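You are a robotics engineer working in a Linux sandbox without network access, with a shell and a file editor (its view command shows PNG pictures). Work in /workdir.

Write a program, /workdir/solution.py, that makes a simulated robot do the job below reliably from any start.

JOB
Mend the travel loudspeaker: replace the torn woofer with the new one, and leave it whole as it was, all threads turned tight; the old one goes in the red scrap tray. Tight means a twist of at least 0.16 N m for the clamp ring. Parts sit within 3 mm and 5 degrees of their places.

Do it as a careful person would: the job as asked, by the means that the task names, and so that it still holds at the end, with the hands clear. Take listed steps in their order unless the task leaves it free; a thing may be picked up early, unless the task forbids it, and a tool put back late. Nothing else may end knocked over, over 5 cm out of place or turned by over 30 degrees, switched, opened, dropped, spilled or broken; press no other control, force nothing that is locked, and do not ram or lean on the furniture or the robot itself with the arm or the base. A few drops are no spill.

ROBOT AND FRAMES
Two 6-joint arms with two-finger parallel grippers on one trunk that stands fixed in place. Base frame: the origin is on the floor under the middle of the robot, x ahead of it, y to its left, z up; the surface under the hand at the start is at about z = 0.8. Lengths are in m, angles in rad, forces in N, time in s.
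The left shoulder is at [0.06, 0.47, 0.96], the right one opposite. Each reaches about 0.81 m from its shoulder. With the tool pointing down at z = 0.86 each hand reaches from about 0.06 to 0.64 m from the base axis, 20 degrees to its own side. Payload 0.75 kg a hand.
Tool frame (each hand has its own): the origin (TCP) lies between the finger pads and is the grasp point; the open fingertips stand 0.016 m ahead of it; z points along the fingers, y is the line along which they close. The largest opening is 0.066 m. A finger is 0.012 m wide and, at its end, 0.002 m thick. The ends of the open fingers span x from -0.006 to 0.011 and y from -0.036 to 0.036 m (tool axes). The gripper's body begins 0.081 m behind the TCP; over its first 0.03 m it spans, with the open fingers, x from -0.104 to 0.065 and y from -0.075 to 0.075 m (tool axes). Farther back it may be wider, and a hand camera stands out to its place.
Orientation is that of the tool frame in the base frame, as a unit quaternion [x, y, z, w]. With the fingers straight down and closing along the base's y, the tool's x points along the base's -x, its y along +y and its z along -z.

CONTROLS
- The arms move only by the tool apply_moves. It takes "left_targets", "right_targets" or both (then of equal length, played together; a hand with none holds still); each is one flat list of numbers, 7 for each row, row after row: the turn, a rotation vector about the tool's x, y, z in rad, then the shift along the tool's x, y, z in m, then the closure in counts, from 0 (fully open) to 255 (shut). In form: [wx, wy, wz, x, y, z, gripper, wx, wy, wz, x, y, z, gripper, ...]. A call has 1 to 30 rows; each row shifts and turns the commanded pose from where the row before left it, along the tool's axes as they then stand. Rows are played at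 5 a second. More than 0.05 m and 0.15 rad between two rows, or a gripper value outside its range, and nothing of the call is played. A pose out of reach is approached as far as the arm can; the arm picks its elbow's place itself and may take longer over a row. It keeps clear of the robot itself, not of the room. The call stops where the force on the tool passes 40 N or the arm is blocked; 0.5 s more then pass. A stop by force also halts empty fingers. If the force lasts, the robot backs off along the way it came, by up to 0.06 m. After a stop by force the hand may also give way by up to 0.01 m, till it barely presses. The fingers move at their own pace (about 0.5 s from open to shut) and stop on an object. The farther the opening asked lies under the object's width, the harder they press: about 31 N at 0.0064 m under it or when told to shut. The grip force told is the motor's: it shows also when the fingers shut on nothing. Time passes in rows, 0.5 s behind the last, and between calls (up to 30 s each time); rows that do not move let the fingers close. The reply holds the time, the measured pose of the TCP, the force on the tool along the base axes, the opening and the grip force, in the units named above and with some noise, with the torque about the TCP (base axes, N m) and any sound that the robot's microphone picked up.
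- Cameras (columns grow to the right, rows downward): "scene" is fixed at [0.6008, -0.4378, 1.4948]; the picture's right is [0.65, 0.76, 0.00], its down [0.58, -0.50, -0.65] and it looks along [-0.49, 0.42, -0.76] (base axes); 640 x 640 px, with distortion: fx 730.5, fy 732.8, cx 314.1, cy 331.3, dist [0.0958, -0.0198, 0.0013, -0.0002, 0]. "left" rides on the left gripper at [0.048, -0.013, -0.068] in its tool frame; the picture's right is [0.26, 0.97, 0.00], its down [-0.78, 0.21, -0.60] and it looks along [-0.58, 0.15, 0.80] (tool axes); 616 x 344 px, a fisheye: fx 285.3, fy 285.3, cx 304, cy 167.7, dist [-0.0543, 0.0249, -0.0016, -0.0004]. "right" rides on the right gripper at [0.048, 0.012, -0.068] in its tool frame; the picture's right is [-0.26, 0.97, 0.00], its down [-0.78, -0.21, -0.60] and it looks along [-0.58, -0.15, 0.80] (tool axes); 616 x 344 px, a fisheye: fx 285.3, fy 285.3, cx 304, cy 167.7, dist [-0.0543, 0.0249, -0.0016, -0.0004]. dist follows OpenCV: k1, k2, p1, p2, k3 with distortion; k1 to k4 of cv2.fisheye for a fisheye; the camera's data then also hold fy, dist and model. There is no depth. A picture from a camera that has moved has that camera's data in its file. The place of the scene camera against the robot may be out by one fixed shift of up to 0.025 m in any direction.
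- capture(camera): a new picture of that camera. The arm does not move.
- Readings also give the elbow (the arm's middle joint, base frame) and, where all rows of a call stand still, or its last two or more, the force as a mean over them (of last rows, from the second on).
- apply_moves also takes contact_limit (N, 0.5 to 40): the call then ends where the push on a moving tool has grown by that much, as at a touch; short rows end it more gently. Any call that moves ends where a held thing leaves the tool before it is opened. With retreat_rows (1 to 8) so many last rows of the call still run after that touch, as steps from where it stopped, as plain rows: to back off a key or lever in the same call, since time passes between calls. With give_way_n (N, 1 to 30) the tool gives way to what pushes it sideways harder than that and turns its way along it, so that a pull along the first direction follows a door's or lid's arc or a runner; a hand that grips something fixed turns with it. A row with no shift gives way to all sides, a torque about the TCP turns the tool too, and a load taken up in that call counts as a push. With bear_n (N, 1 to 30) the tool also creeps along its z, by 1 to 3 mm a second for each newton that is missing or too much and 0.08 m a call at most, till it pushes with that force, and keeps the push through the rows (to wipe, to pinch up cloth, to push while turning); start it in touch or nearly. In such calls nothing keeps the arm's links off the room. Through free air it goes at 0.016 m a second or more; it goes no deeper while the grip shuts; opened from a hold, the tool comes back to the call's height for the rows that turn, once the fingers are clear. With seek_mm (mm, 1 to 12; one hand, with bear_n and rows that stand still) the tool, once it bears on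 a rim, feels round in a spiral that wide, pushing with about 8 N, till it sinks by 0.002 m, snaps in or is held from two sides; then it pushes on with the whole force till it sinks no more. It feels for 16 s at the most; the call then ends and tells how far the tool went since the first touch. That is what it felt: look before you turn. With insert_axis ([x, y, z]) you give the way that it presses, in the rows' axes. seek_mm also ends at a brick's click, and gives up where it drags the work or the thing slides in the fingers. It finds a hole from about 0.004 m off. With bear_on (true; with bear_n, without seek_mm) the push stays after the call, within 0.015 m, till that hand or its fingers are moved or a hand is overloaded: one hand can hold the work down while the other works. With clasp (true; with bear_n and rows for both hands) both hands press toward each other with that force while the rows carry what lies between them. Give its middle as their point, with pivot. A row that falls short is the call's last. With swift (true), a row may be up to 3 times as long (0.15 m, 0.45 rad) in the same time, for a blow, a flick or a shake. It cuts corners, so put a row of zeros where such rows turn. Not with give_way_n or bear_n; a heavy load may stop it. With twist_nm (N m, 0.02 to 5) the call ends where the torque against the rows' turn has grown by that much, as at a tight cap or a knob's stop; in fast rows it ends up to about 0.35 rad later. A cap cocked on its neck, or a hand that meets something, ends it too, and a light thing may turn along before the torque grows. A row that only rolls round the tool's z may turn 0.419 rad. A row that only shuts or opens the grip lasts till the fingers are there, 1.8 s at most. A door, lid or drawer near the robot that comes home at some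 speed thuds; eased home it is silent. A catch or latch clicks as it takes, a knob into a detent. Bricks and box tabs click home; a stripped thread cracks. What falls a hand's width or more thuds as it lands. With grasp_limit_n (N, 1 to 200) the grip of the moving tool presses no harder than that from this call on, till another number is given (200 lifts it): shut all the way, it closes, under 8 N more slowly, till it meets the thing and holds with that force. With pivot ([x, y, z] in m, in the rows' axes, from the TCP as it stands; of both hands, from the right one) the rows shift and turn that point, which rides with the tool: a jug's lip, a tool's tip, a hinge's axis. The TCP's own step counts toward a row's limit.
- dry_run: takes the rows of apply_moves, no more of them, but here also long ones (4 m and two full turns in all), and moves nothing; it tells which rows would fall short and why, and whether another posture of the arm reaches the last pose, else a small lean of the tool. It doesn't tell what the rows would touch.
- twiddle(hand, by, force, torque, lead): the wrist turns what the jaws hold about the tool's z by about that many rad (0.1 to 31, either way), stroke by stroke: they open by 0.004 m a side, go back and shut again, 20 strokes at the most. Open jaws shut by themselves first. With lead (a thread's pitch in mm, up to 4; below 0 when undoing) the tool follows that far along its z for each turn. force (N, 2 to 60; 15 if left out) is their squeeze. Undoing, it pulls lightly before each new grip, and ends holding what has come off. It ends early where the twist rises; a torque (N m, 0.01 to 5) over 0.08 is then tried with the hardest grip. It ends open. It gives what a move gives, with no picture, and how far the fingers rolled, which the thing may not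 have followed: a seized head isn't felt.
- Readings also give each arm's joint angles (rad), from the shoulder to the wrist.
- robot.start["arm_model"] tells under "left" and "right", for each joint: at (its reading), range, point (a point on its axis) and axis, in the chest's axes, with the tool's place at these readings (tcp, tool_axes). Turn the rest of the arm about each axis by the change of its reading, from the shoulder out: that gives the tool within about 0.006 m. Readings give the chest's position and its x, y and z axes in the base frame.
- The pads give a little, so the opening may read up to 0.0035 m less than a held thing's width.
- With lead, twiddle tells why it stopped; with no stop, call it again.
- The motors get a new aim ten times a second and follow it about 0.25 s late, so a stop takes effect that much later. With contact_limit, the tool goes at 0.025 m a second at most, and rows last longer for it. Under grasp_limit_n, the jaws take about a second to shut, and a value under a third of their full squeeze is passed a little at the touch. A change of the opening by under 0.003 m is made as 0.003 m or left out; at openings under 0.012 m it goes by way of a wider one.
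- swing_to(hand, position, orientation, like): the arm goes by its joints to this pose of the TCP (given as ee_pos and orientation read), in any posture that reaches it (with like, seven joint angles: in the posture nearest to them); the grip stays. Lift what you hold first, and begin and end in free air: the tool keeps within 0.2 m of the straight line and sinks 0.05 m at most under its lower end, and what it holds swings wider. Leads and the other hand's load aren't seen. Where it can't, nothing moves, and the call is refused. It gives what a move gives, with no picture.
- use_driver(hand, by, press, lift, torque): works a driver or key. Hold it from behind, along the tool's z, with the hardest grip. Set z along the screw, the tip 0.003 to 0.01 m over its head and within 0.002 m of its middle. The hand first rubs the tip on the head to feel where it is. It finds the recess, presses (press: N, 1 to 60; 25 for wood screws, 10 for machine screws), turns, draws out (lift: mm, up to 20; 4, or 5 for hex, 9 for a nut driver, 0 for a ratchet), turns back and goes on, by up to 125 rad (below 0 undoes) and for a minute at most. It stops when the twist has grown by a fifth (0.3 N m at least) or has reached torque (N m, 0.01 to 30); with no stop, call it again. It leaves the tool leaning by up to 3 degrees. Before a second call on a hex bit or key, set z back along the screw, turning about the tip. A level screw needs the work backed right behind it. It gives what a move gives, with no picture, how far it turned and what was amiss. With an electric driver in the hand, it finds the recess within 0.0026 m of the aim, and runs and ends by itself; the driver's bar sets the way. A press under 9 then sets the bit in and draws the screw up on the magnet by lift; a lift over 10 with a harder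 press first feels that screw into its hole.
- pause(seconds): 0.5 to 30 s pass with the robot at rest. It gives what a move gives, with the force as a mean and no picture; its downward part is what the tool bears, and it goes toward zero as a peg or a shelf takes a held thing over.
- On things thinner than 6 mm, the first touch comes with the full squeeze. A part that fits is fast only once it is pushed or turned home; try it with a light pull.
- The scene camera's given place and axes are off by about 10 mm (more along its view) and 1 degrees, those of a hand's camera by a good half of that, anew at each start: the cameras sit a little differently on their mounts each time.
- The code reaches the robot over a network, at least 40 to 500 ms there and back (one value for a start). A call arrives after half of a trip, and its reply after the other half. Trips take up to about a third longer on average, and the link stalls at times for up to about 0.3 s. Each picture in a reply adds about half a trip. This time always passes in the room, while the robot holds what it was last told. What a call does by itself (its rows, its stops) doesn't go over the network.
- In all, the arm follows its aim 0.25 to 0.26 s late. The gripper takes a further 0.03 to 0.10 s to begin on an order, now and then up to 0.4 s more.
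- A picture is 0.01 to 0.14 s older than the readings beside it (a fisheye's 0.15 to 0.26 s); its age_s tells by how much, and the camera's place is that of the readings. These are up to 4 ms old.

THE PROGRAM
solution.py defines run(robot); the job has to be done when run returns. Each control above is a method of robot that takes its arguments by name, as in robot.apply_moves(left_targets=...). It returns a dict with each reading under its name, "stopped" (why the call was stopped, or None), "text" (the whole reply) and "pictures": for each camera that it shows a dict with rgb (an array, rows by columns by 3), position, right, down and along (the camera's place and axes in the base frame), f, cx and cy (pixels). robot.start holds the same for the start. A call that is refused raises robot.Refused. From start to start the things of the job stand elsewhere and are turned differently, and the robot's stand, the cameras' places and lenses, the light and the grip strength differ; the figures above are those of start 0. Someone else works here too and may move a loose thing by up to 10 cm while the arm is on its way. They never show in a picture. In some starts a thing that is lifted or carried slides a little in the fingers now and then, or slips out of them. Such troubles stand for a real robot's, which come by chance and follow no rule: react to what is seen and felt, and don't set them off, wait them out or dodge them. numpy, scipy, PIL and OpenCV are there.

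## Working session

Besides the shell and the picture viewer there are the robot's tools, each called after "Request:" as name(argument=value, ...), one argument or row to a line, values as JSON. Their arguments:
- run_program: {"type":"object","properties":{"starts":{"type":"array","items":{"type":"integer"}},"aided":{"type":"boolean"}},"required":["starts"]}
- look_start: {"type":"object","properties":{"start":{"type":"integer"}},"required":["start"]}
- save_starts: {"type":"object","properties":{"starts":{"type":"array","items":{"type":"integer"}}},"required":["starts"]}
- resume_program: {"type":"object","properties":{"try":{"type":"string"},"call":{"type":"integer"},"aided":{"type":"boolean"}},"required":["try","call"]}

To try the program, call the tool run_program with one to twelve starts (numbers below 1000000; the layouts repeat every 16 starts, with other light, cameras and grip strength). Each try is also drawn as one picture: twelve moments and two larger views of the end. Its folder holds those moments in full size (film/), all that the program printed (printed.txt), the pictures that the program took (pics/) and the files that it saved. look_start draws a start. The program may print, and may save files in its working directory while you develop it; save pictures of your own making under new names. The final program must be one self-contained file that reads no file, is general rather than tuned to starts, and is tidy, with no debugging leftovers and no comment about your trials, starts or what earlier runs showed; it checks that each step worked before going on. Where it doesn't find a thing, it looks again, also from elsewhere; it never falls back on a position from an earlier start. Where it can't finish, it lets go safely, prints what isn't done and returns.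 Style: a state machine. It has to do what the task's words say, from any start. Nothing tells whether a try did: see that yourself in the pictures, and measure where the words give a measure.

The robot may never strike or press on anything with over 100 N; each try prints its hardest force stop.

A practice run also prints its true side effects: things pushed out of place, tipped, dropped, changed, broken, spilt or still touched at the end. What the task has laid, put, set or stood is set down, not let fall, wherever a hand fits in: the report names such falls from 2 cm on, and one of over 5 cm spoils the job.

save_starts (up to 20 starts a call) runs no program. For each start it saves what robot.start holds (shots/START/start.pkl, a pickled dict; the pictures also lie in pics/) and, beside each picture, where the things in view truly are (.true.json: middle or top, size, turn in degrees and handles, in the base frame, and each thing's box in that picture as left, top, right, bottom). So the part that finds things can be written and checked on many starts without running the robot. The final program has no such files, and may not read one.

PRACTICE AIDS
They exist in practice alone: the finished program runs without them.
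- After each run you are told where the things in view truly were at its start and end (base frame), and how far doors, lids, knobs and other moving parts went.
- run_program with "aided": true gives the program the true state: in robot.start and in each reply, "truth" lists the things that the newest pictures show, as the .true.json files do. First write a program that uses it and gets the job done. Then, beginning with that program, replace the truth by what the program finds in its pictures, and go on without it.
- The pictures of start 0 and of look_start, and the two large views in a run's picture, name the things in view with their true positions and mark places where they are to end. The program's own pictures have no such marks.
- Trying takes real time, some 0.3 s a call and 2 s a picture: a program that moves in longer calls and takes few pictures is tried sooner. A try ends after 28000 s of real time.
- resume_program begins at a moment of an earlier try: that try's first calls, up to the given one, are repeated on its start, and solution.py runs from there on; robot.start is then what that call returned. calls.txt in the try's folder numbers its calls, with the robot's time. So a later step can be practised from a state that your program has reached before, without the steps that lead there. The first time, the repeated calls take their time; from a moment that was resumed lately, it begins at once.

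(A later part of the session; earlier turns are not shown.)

```bash
cd /workdir; ls; ls dev; ls runs | tail -30
```

```text
__pycache__
dev
pics
runs
shots
solution.py
start0
bench.py
brief.sh
build.sh
calls.py
cam.py
casefit.py
ck.py
cycles.py
e1.py
e10.py
e11.py
e12.py
e13.py
e14.py
e15.py
e16.py
e17.py
e18.py
e19.py
e2.py
e20.py
e21.py
e22.py
e23.py
e24.py
e25.py
e26.py
e3.py
e30.py
e31.py
e32.py
e33.py
e34.py
e35.py
e36.py
e37.py
e38.py
e39.py
e4.py
e40.py
e41.py
e42.py
e5.py
e6.py
e7.py
e8.py
e9.py
ed.py
ev.sh
exp_common.py
fake.py
finger.pkl
fingerba.py
footer.py
handeye.py
jointfit.py
joints.py
lab.py
lib0.py
mkset.py
mont.py
pic.py
rb.sh
rep.py
replay.py
ring_common.py
show.sh
src
src_v1
sum.sh
tset.py
060_start7
061_start7
062_start0
062_start10
062_start12
062_start13
062_start14
062_start15
062_start2
062_start9
063_start14
064_start14
065_start14
066_start14
067_start0
067_start13
067_start14
067_start15
067_start17
067_start19
068_start18
068_start20
068_start21
068_start22
068_start23
068_start24
068_start25
068_start26
068_start27
068_start28
```

```bash
cd /workdir; wc -l dev/src/*; cat dev/src/70_repair.py
```

```text
    17 dev/src/00_head.py
   153 dev/src/10_geometry.py
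   293 dev/src/20_vision.py
   274 dev/src/30_things.py
   205 dev/src/35_strays.py
   228 dev/src/40_arm.py
    93 dev/src/45_space.py
   224 dev/src/50_cell.py
   348 dev/src/60_hands.py
   596 dev/src/70_repair.py
  2431 total


# ---------------------------------------------------------------- planning

UPRIGHT_REACH = 0.568       # from the shoulder, with the fingers straight down
LEANING_REACH = 0.71
NEAREST_WORK = 0.25         # clear of the robot's trunk and of the bench's edge
LABEL_SPOTS = [np.array([x, 0.004, CASE_TOP]) for x in (0.043, 0.053)]


def plan_move(cell, part, source, targets):
    """The easiest stance for taking the part from which it can be brought to one of the targets, or None."""
    plans = []
    for hand in cell.hands:
        for lean in LEANS if upright(source) else FULL_LEANS:
            for take in hand.grasps(part, source, [lean])[:5]:
                give = hand.placing(part, held_frame(take.tool, source), targets, take.q)
                if give:
                    take.cost += give.cost
                    plans.append(take)
    return easiest(plans)


def scrap_poses(tray, source):
    """Poses of the torn woofer on the tray's floor: upright, or tilted as it is at the source."""
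    floor = apply(tray, Z * (TRAY_FLOOR - TRAY.height))
    return resting(TORN, floor) + ([] if upright(source) else resting(TORN, floor, tilt_of(source)))


def plan_pull(cell):
    """Stances for one hand round the grille and the other on the label, and the spot on the label."""
    plans = []
    for puller in cell.hands:
        grips = puller.grasps(GRILLE, cell.seat(GRILLE), FULL_LEANS)
        for spot in LABEL_SPOTS:
            holds = puller.other.presses(apply(cell.case, spot), FULL_LEANS, cell.solids([SPEAKER]))
            for grip in grips if holds else ():
                gaps = ball_gap(grip.balls, np.array([hold.balls for hold in holds]))
                costs = [0.5 * hold.cost for hold in holds] + 60 * np.maximum(0.022 - gaps, 0) + 20 * spot[0]
                if gaps[costs.argmin()] > 0.012:
                    plans.append((grip.cost + costs.min(), grip, holds[costs.argmin()], spot))
    return min(plans, key=lambda plan: plan[0])[1:] if plans else None


def overreach(cell, places):
    """By how much the arms would fall short of their work, were the case's axis at each of these places."""
    short = np.min([hand.stretch(places) for hand in cell.hands], axis=0) - UPRIGHT_REACH
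    short = np.maximum(short, NEAREST_WORK - places[..., 0])
    if cell.untouched(GRILLE):
        label = places + cell.case[:3, :3] @ LABEL_SPOTS[0]
        both = [np.maximum(hand.stretch(places), hand.other.stretch(label)) for hand in cell.hands]
        short = np.maximum(short, np.min(both, axis=0) - LEANING_REACH)
    return short


def plan_slide(cell, spare):
    """The least shift of the case over bare bench that brings it within reach."""
    shifts = grid(span(0.1, MAP_STEP), span(0.1, MAP_STEP), [0.0])
    shifts = shifts[overreach(cell, cell.case[:3, 3] + shifts) < -spare]
    rim = apply(cell.case, rounded_rim(*CASE_ENDS, CASE_HALF_WIDTH, CASE_CORNER)[0][::4])
    room = np.min([solid.distance(rim + shifts[:, None]) for solid in cell.solids([SPEAKER, NECK])], axis=(0, 2))
    return shifts[(np.linalg.norm(shifts, axis=1) + 5 * np.maximum(0.015 - room, 0)).argmin()]


# ---------------------------------------------------------------- the job

CASE_PRESS = 22.0           # N, with which one hand holds the case down while the other pulls the grille
ROCKING = np.r_[[0 * Z], np.repeat(circle(8) * 0.8, 2, axis=0), [0 * Z]]    # N m; a straight pull jams the grille
STROKE = 2.8                # the wrist rolls this far to either side in a stroke
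RING_THREAD = 6.6 * np.pi   # the ring is free after this much of a turn
RING_TWIST = 0.21           # N m, beyond the friction of the wrist
SWEEP = grid([0.3, 0.5], [-0.3, -0.1, 0.1, 0.3], [TABLE])


@dataclass
class Play:
    """How far a part may be from its seat: below, above and aside (m), and its tilt (degrees)."""
    below: float
    above: float
    aside: float
    tilt: float

    def allows(self, miss):
        return (-self.below < miss[2, 3] < self.above and np.hypot(*miss[:2, 3]) < self.aside
                and tilt_of(miss) < np.radians(self.tilt))


SEATED = {GRILLE: Play(0.002, 0.012, 0.003, 8), RING: Play(0.002, THREAD_LENGTH + 0.002, 0.002, 5),
          TORN: Play(0.006, 0.006, 0.005, 12), NEW: Play(0.004, 0.004, 0.003, 7)}
ON_NECK = Play(0.006, 0.012, 0.006, 12)
RING_TIGHT = Play(0.002, 0.003, 0.002, 5)
GRILLE_SNAPPED = Play(0.0015, 0.001, 0.002, 3)
GRILLE_HOME = Play(0.0015, 0.0006, 0.002, 3)
PATIENCE = 16               # for one state; a pass counts as 1, a failure as 3


class State(Enum):
    SEARCH = "find a thing"
    CALIBRATE = "calibrate the arms"
    PUT_DOWN = "set down what a hand holds"
    STAND_UP = "stand a fallen part on the bench"
    SLIDE = "slide the speaker within reach"
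    PULL_GRILLE = "pull the grille off"
    UNSCREW = "unscrew the clamp ring"
    SCRAP = "put the torn woofer in the scrap tray"
    INSERT = "put the new woofer in"
    SEAT_RING = "set the clamp ring on its thread"
    TIGHTEN = "turn the clamp ring tight"
    FIT_GRILLE = "set the grille on"
    PRESS_GRILLE = "press the grille home"
    SLIDE_BACK = "slide the speaker back"
    CHECK = "check the work"


class Repair:
    """The state machine. Each state does one step and checks it; the next state follows from where the things are."""

    def __init__(self, robot):
        self.robot = robot
        self.cell = Cell(robot)
        self.hands = self.cell.hands
        self.seated = set()         # the parts that were seen to sit right in the case
        self.fastened = set()       # those of them that were then turned tight or pressed home
        self.checked = False
        self.home = None            # where the case stood at first
        self.spare = 0.0            # how far inside the arms' reach the case has to stand
        self.threaded = RING_THREAD
        self.ring_press = 10.0      # N; keeps the case from turning with the ring

    def due(self):
        """The states that are still to be gone through, in their order."""
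        cell, where = self.cell, self.cell.where
        self.seated = seated = {part for part in self.seated if where[part] is Place.CASE}
        self.fastened = fastened = self.fastened & seated
        found = where[SPEAKER] is not Place.UNKNOWN
        rules = [(State.PUT_DOWN, any(hand.part for hand in self.hands)),
                 (State.SEARCH, not found),
                 (State.CALIBRATE, self.home is None),
                 (State.SEARCH, Place.UNKNOWN in where.values()),
                 (State.STAND_UP, any(map(cell.astray, (GRILLE, RING, NEW)))),
                 (State.SLIDE, found and GRILLE not in fastened and overreach(cell, cell.case[:3, 3]) > 0.008 - self.spare),
                 (State.PULL_GRILLE, where[GRILLE] is Place.CASE and not (RING in fastened and GRILLE in seated)),
                 (State.UNSCREW, where[RING] is Place.CASE and not {NEW, RING} <= seated),
                 (State.SCRAP, where[TORN] is not Place.TRAY),
                 (State.INSERT, NEW not in seated),
                 (State.SEAT_RING, RING not in seated),
                 (State.TIGHTEN, RING not in fastened),
                 (State.FIT_GRILLE, GRILLE not in seated),
                 (State.PRESS_GRILLE, GRILLE not in fastened),
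                 (State.SLIDE_BACK, self.home is not None and apart(self.home[:3, 3], cell.case[:3, 3]) > 0.03),
                 (State.CHECK, not self.checked)]
        return list(dict.fromkeys(state for state, is_due in rules if is_due))

    def run(self):
        effort = Counter()
        for hand in self.hands:
            hand.relax()
        while (due := self.due()) and effort[due[0]] < PATIENCE:
            effort[due[0]] += 1 if self.step(due[0]) else 3
        if due:
            self.give_up()
            print("Not done: " + "; ".join(state.value for state in due) + ".")
        else:
            print("The loudspeaker is mended.")

    def step(self, state):
        if self.attempt(getattr(self, state.name.lower()), state.value):
            return True
        for hand in self.hands:
            hand.shunned.append(hand.q)
        self.recover()
        return False

    @staticmethod
    def attempt(action, purpose="draw back"):
        """Whether the action works. A refused call, or a picture that no sense can be made of, fails it like any trouble."""
        try:
            action()
            return True
        except Exception as trouble:
            print(f"{purpose}: {trouble}")
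            return False

    def recover(self):
        """Bring both hands clear, keeping only what they carry."""
        for hand in self.hands:
            self.attempt(hand.draw_back)
        if self.hands[0].gap_to_other([self.hands[0].q]) < 0.05:
            self.attempt(min(self.hands, key=lambda hand: hand.opening + bool(hand.part)).park)
        for hand in self.hands:
            if not hand.part:
                self.attempt(lambda: hand.set_opening(WIDEST))
        self.cell.case_may_have_moved(0.01)

    def give_up(self):
        for hand in self.hands:
            if hand.part:
                self.attempt(hand.put_down_here)
        for hand in self.hands:
            self.attempt(hand.park)

    def nearest(self, point):
        return min(self.hands, key=lambda hand: hand.stretch(point))

    # ------------------------------------------------ finding things

    def search_views(self, part):
        last = self.cell.frame_of(part)
        if last is None:
            yield self.cell.scene()
        elif self.nearest(last[:3, 3]).go_to_view(last[:3, 3], 0.24):
            yield self.nearest(last[:3, 3]).look()
        for hand in self.hands:
            hand.park()
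        yield self.cell.scene()
        for point in SWEEP:
            if self.nearest(point).go_to_view(point, 0.28):
                yield self.nearest(point).look()

    def search(self):
        cell = self.cell
        part = next(part for part, place in cell.where.items() if place is Place.UNKNOWN)
        for view in self.search_views(part):
            if part in cell.handled:
                for clue in cell.clues(view, part):
                    frame = self.nearest(clue[:3, 3]).inspect(part, clue)
                    if frame is not None:
                        self.judge(part, inverse(cell.seat(part)) @ frame)
                        return
            elif seen := find_case(view, cell.case_outline()) if part is SPEAKER else cell.spot(view, part):
                cell.note(part, seen.frame)
                return
        if part is NEW:
            cell.handled.add(NEW)       # it may have fallen over
        raise Trouble(f"the {part.name} is nowhere to be seen")

    def judge(self, part, miss):
        """Keep in mind where the part is, given its pose against its seat.
        A ring or grille that is askew on the neck may have caught there, so it has to come off the way it did at first."""
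        right = SEATED[part].allows(miss)
        self.seated = self.seated | {part} if right else self.seated - {part}
        if right or (part in (RING, GRILLE) and ON_NECK.allows(miss)):
            self.cell.where[part] = Place.CASE
        else:
            self.cell.note(part, self.cell.seat(part) @ miss)

    def calibrate(self):
        """Each hand finds its camera's place from its fingers, and its reading errors from views of the case."""
        cell = self.cell
        for hand in self.hands:
            pictures, postures = [self.robot.start["pictures"][hand.name]], []
            for distance in (0.22, 0.19, 0.17, 0.2, 0.24, 0.18):
                if not hand.go_to_view(apply(cell.case, CASE_MIDDLE + Z * CASE_TOP), distance, postures):
                    break
                postures.append(hand.q.copy())
                pictures.append(hand.picture())
                mount = find_mount(pictures, hand.stated_mount, hand.opening)
                if mount is not None:
                    hand.mount = mount
                    view = View(pictures[-1], hand.tool() @ hand.mount)
                    if cell.sight_case(hand, view, 0.02 if hand.sightings else 0.045) is None:
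                        cell.lose(SPEAKER)
                    cell.map_bench(view)
                    cell.notice(view)
                if hand.sightings >= 3:
                    break
        if not all(hand.sightings for hand in self.hands):
            raise Trouble("a hand has not seen both its fingers and the case")
        self.home = cell.case

    # ------------------------------------------------ moving things

    def put_down(self):
        for hand in self.hands:
            if hand.part:
                hand.other.park()
                hand.put_down([hand])

    def stand_up(self):
        """A part that lies on its face takes more passes: it is stood on its edge, if need be after a move to open bench."""
        cell = self.cell
        part = next(filter(cell.astray, (GRILLE, RING, NEW)))
        source = cell.frames[part]
        for tilt in (0.0, ON_EDGE, tilt_of(source)):
            for spot in islice(cell.free_spots(part, [self.nearest(source[:3, 3])]), 3):
                if stance := plan_move(cell, part, source, resting(part, spot, tilt)):
                    stance.hand.pick(part, stance)
                    stance.hand.put_down([stance.hand])
                    cell.where[part] = Place.UNKNOWN
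                    return
        raise Trouble(f"no hand can take the {part.name} as it lies")

    def fetch(self, part, targets):
        """Pick the part up for these targets; where no hand reaches both ends, it is handed over by way of the bench."""
        cell = self.cell
        stance = plan_move(cell, part, cell.frame_of(part), targets)
        if stance is None:
            relay = easiest(grasp for hand in self.hands for grasp in hand.grasps(part, cell.frame_of(part), FULL_LEANS))
            if relay:
                relay.hand.pick(part, relay)
                relay.hand.put_down(self.hands, lambda frame: plan_move(cell, part, frame, targets))
                stance = plan_move(cell, part, cell.frame_of(part), targets)
        if stance is None:
            raise Trouble(f"the {part.name} is out of reach")
        stance.hand.pick(part, stance)
        return stance.hand

    def aim_at_case(self, hand, targets, height):
        """Bring the held part that much over its seat, by sight; returns the seat's pose."""
        yaw = yaw_of(hand.bring_over(targets, height + 0.008))
        seat = self.cell.seat(hand.part)
        for reach in (0.03, 0.012):
            known, seat = seat, hand.sight_case(reach)[0] @ pose(Z * hand.part.seat)
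            if apart(known[:3, 3], seat[:3, 3]) > reach:
                raise Trouble("the speaker has moved")
            seat = flat_pose(*seat[:3, 3], yaw)
            hand.settle(hand.holding_at(seat, height), 0.0012, 0.002)
        return seat

    def drag_case(self, shift):
        cell, part = self.cell, self.cell.outermost()
        stance = easiest(grasp for hand in self.hands for grasp in hand.grasps(part, cell.frame_of(part), LEANS)
                         if posture_ok(hand.joints_for(shifted(grasp.tool, shift))))
        if stance is None:
            raise Trouble("no hand can slide the speaker")
        hand, goal = stance.hand, cell.case[:3, 3] + shift
        hand.other.park()
        hand.reach_for(part, stance)
        hand.clasp(part)
        held = inverse(hand.tool()) @ cell.case
        try:
            hand.move(shifted(hand.tool(), (goal - cell.case[:3, 3]) * (1 + 0.003 / np.linalg.norm(shift))), 0.005, rest=1)
        finally:
            cell.note(SPEAKER, hand.tool() @ held)
        hand.release()
        hand.rise()
        cell.sight_case(hand, hand.look())

    def slide(self):
        self.drag_case(plan_slide(self.cell, self.spare))

    def slide_back(self):
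        self.drag_case(self.home[:3, 3] - self.cell.case[:3, 3])

    # ------------------------------------------------ taking the speaker apart

    def pull_grille(self):
        cell = self.cell
        plan = plan_pull(cell)
        if plan is None:
            self.spare += 0.015
            raise Trouble("the hands can't both reach the speaker")
        grip, hold, spot = plan
        puller, holder = grip.hand, hold.hand
        puller.park()
        known, axes = cell.case, hold.tool[:3, :3]
        holder.hover(hold.tool, 0.04)
        case, _ = holder.sight_case(0.03)
        if apart(case[:3, 3], known[:3, 3]) > 0.01:
            raise Trouble("the speaker has moved")
        holder.set_opening(0.0)
        holder.touch(placed(apply(case, spot), axes, lowest_corner(axes)))
        holder.push(-Z * CASE_PRESS)
        frame = puller.reach_for(GRILLE, grip)
        puller.clasp(GRILLE)
        start = puller.tool()
        self.prise(puller, frame[:3, 3])
        puller.take_up(GRILLE, inverse(start) @ frame)
        puller.check_grip()
        holder.rise()
        holder.park()
        holder.set_opening(WIDEST)
        puller.check_load(puller.look())
        puller.put_down([puller, self.nearest(cell.case[:3, 3])])

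    def prise(self, puller, top):
        """Rock the grille round, pulling ever harder, till it comes and can be lifted without catching."""
        start, puller.heard = puller.tool(), ""
        for force in (5, 7, 9, 11, 13, 15, 17, 19):
            puller.push(Z * force, top, ROCKING)
            if "pop" in puller.heard or puller.tool()[2, 3] > start[2, 3] + 0.008:
                puller.move(shifted(start, Z * 0.035), 0.005, rest=1)
                if puller.force[2] > -7.5:
                    return
        raise Trouble("the grille has not come off")

    def grip_ring(self, worker, roll):
        """Take the ring squarely from above, with the wrist at that roll, and bear down on it; returns its pose."""
        cell = self.cell
        if worker.holds(RING):
            worker.release()
            worker.rise(RING.grip + 0.01)
            worker.roll_to(roll)
            cell.case_may_have_moved(0.003)
        else:
            worker.other.park()
            self.over_ring(worker, roll, 0.025)
        for _ in range(3):
            ring = worker.sight(RING, 0.03)
            grasp = grasp_pose(RING, ring, hand_axes(heading_of(worker.tool()), 0), 0.001)
            if apart(grasp[:3, 3], worker.tool()[:3, 3]) < 0.008:
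                worker.move(shifted(grasp, Z * (RING.grip + 0.006)), rest=1)
                worker.settle(grasp)
                worker.clasp(RING)
                worker.push(-Z * self.ring_press)
                return worker.gripped(RING, ring)
            if overreach(cell, cell.case[:3, 3]) > 0.008:
                break
            self.over_ring(worker, roll, 0.015)
        raise Trouble("the speaker has moved")

    def over_ring(self, worker, roll, height):
        top = shifted(self.cell.seat(RING), Z * (RING.grip + height))
        q = worker.joints_for(grasp_pose(RING, top, hand_axes(0, 0), 0.0))
        worker.travel(None if q is None else np.r_[q[:5], roll])

    def unscrew(self):
        worker = self.nearest(self.cell.case[:3, 3])
        for _ in range(8):
            ring = self.grip_ring(worker, STROKE if self.threaded else 0.0)
            if self.threaded:
                stroke = np.clip(self.threaded, 2.2, 2 * STROKE)
                begun = self.break_loose(worker, ring) if self.threaded == RING_THREAD else 0.0
                worker.screw(ring[:3, 3], begun - stroke)
                self.threaded = max(self.threaded - stroke, 0.0)
            if not self.threaded:
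                if self.lift_ring(worker, ring):
                    worker.put_down([worker])
                    return
                self.threaded = np.pi
        raise Trouble("the ring does not come free")

    def break_loose(self, worker, ring):
        """Undo the ring slowly until it runs lightly; returns how far it has turned."""
        worker.screw(ring[:3, 3], -0.35, 0.04)
        twists = []
        for _ in range(3):
            worker.screw(ring[:3, 3], -0.08, 0.04)
            twists.append(abs(worker.torque[2]))
        if np.mean(twists) > 0.22:
            self.press_harder()
            raise Trouble("the case turns with the ring")
        return 0.35 + 0.08 * len(twists)

    def lift_ring(self, worker, ring):
        """Lift the ring off its thread; if the case comes along, set it back."""
        cell = self.cell
        ring, start = worker.gripped(RING, ring), worker.tool()
        worker.move(shifted(start, Z * 0.012), 0.002, rest=1)
        lift, view = worker.tool() @ inverse(start), worker.look()
        outline = case_outline(NECK, [(RING, lift @ ring)])
        standing, lifted = (fit_outline(view, case, outline, spread(0.002, 0.002, 3, 5)) for case in (cell.case, lift @ cell.case))
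        if lifted and lifted.frame[2, 3] > TABLE + 0.005 and lifted.support > 10 + (standing.support if standing else 0):
            worker.move(start, 0.002, rest=1)
            return False
        worker.take_up(RING, inverse(start) @ ring)
        worker.rise(0.018)
        worker.check_load(worker.look())
        return True

    def scrap(self):
        cell = self.cell
        hand = self.fetch(TORN, scrap_poses(cell.frames[TRAY], cell.frame_of(TORN)))
        for _ in range(3):
            known = cell.frames[TRAY]
            target = hand.bring_over(scrap_poses(known, hand.load()), 0.035)
            view = hand.look()
            hand.check_load(view)
            shift = gap(hand.sight(TRAY, 0.03, view), known)[:3]
            if np.linalg.norm(shift) < 0.015:
                hand.lower(shifted(target, shift))
                hand.let_go()
                hand.rise()
                hand.sight(TORN, 0.015)
                return
        raise Trouble("the tray keeps moving")

    # ------------------------------------------------ putting it together

    def sits_right(self, hand, part, play):
        """Whether the part is that near its seat; if it doesn't seem so, a second look from elsewhere decides."""
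        for again in (False, True):
            if again:
                hand.go_to_view(self.cell.seat(part)[:3, 3], 0.14, [hand.q])
            case, view = hand.sight_case()
            seat = case @ pose(Z * part.seat)
            seen = see_part(view, part, seat, 0.01, 0.003, 5)
            if seen and play.allows(inverse(seat) @ seen.frame):
                return True
        return False

    def check_seat(self, hand, part):
        if not self.sits_right(hand, part, SEATED[part]):
            self.cell.lose(part)
        self.seated.add(part)

    def insert(self):
        targets = turns_of(self.cell.seat(NEW))
        hand = self.fetch(NEW, targets)
        hand.lower(self.aim_at_case(hand, targets, 0.023), 0.0007)
        hand.let_go()
        self.cell.where[NEW] = Place.CASE
        hand.rise(0.015)
        self.check_seat(hand, NEW)

    def seat_ring(self):
        """The ring is let go just over the neck, so that it finds the start of the thread by itself."""
        targets = turns_of(self.cell.seat(RING))
        hand = self.fetch(RING, targets)
        seat = self.aim_at_case(hand, targets, THREAD_LENGTH + 0.02)
        hand.settle(hand.holding_at(seat, THREAD_LENGTH + 0.009), 0.0006, 0.0015)
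        hand.set_opening(WIDEST)
        hand.part, self.cell.where[RING] = None, Place.CASE
        hand.rise(0.008)
        self.cell.case_may_have_moved(0.003)
        self.check_seat(hand, RING)

    def tighten(self):
        worker = self.nearest(self.cell.case[:3, 3])
        friction = worker.roll_friction()
        for _ in range(7):
            ring = self.grip_ring(worker, -STROKE)
            if worker.screw(ring[:3, 3], 2 * STROKE, twist_nm=0.12) and self.try_twist(worker, friction):
                self.threaded = RING_THREAD
                worker.release()
                worker.rise(0.02)
                if not self.sits_right(worker, RING, RING_TIGHT):
                    self.seated -= {RING, NEW}
                    raise Trouble("the ring is tight before it is down, so it or the woofer sits askew")
                self.fastened.add(RING)
                return
        self.seated.discard(RING)
        raise Trouble("the ring has not taken the thread")

    def try_twist(self, worker, friction):
        """Turn the ring on in small steps; tells whether it takes the full twist at several of them."""
        ring, firm = self.grip_ring(worker, 0.0), 0
        for _ in range(16):
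            worker.screw(ring[:3, 3], 0.045)
            firm += worker.torque[2] - friction > RING_TWIST
            if firm == 4:
                return True
        self.press_harder()
        return False

    def press_harder(self):
        self.ring_press = min(self.ring_press + 3, 18)

    def fit_grille(self):
        targets = turns_of(self.cell.seat(GRILLE), 6)
        hand = self.fetch(GRILLE, targets)
        hand.lower(self.aim_at_case(hand, targets, 0.025) @ pose(Z * 0.004), 0.0008)
        hand.let_go()
        self.cell.where[GRILLE] = Place.CASE
        hand.rise()
        self.check_seat(hand, GRILLE)

    def press_grille(self):
        cell = self.cell
        top = cell.seat(GRILLE)[:3, 3]
        stance = easiest(press for hand in self.hands for press in hand.presses(top, LEANS, cell.solids([SPEAKER, NECK])))
        if stance is None:
            raise Trouble("the grille is out of reach")
        hand, axes = stance.hand, stance.tool[:3, :3]
        hand.other.park()
        hand.hover(stance.tool, 0.03)
        top = hand.sight(GRILLE, 0.03)[:3, 3]
        hand.set_opening(0.0)
        hand.touch(placed(top, axes, TIP))
        hand.heard = ""
        for force in range(12, 40, 4):
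            hand.push(-Z * force, top)
            if "snap" in hand.heard:
                break
        hand.rise()
        hand.set_opening(WIDEST)
        if not self.sits_right(hand, GRILLE, GRILLE_SNAPPED if "snap" in hand.heard else GRILLE_HOME):
            self.seated.discard(GRILLE)
            raise Trouble("the grille has not gone home")
        self.fastened.add(GRILLE)

    def check(self):
        """A last look at the tray, since others work here too; then the hands go clear."""
        cell = self.cell
        hand = self.nearest(cell.frames[TRAY][:3, 3])
        if hand.go_to_view(cell.frames[TRAY][:3, 3], 0.2):
            view = hand.look()
            hand.sight(TRAY, 0.03, view)
            hand.sight(TORN, 0.03, view)
        for hand in self.hands:
            hand.park()
        self.checked = cell.where[TORN] is Place.TRAY


def run(robot):
    Repair(robot).run()
```

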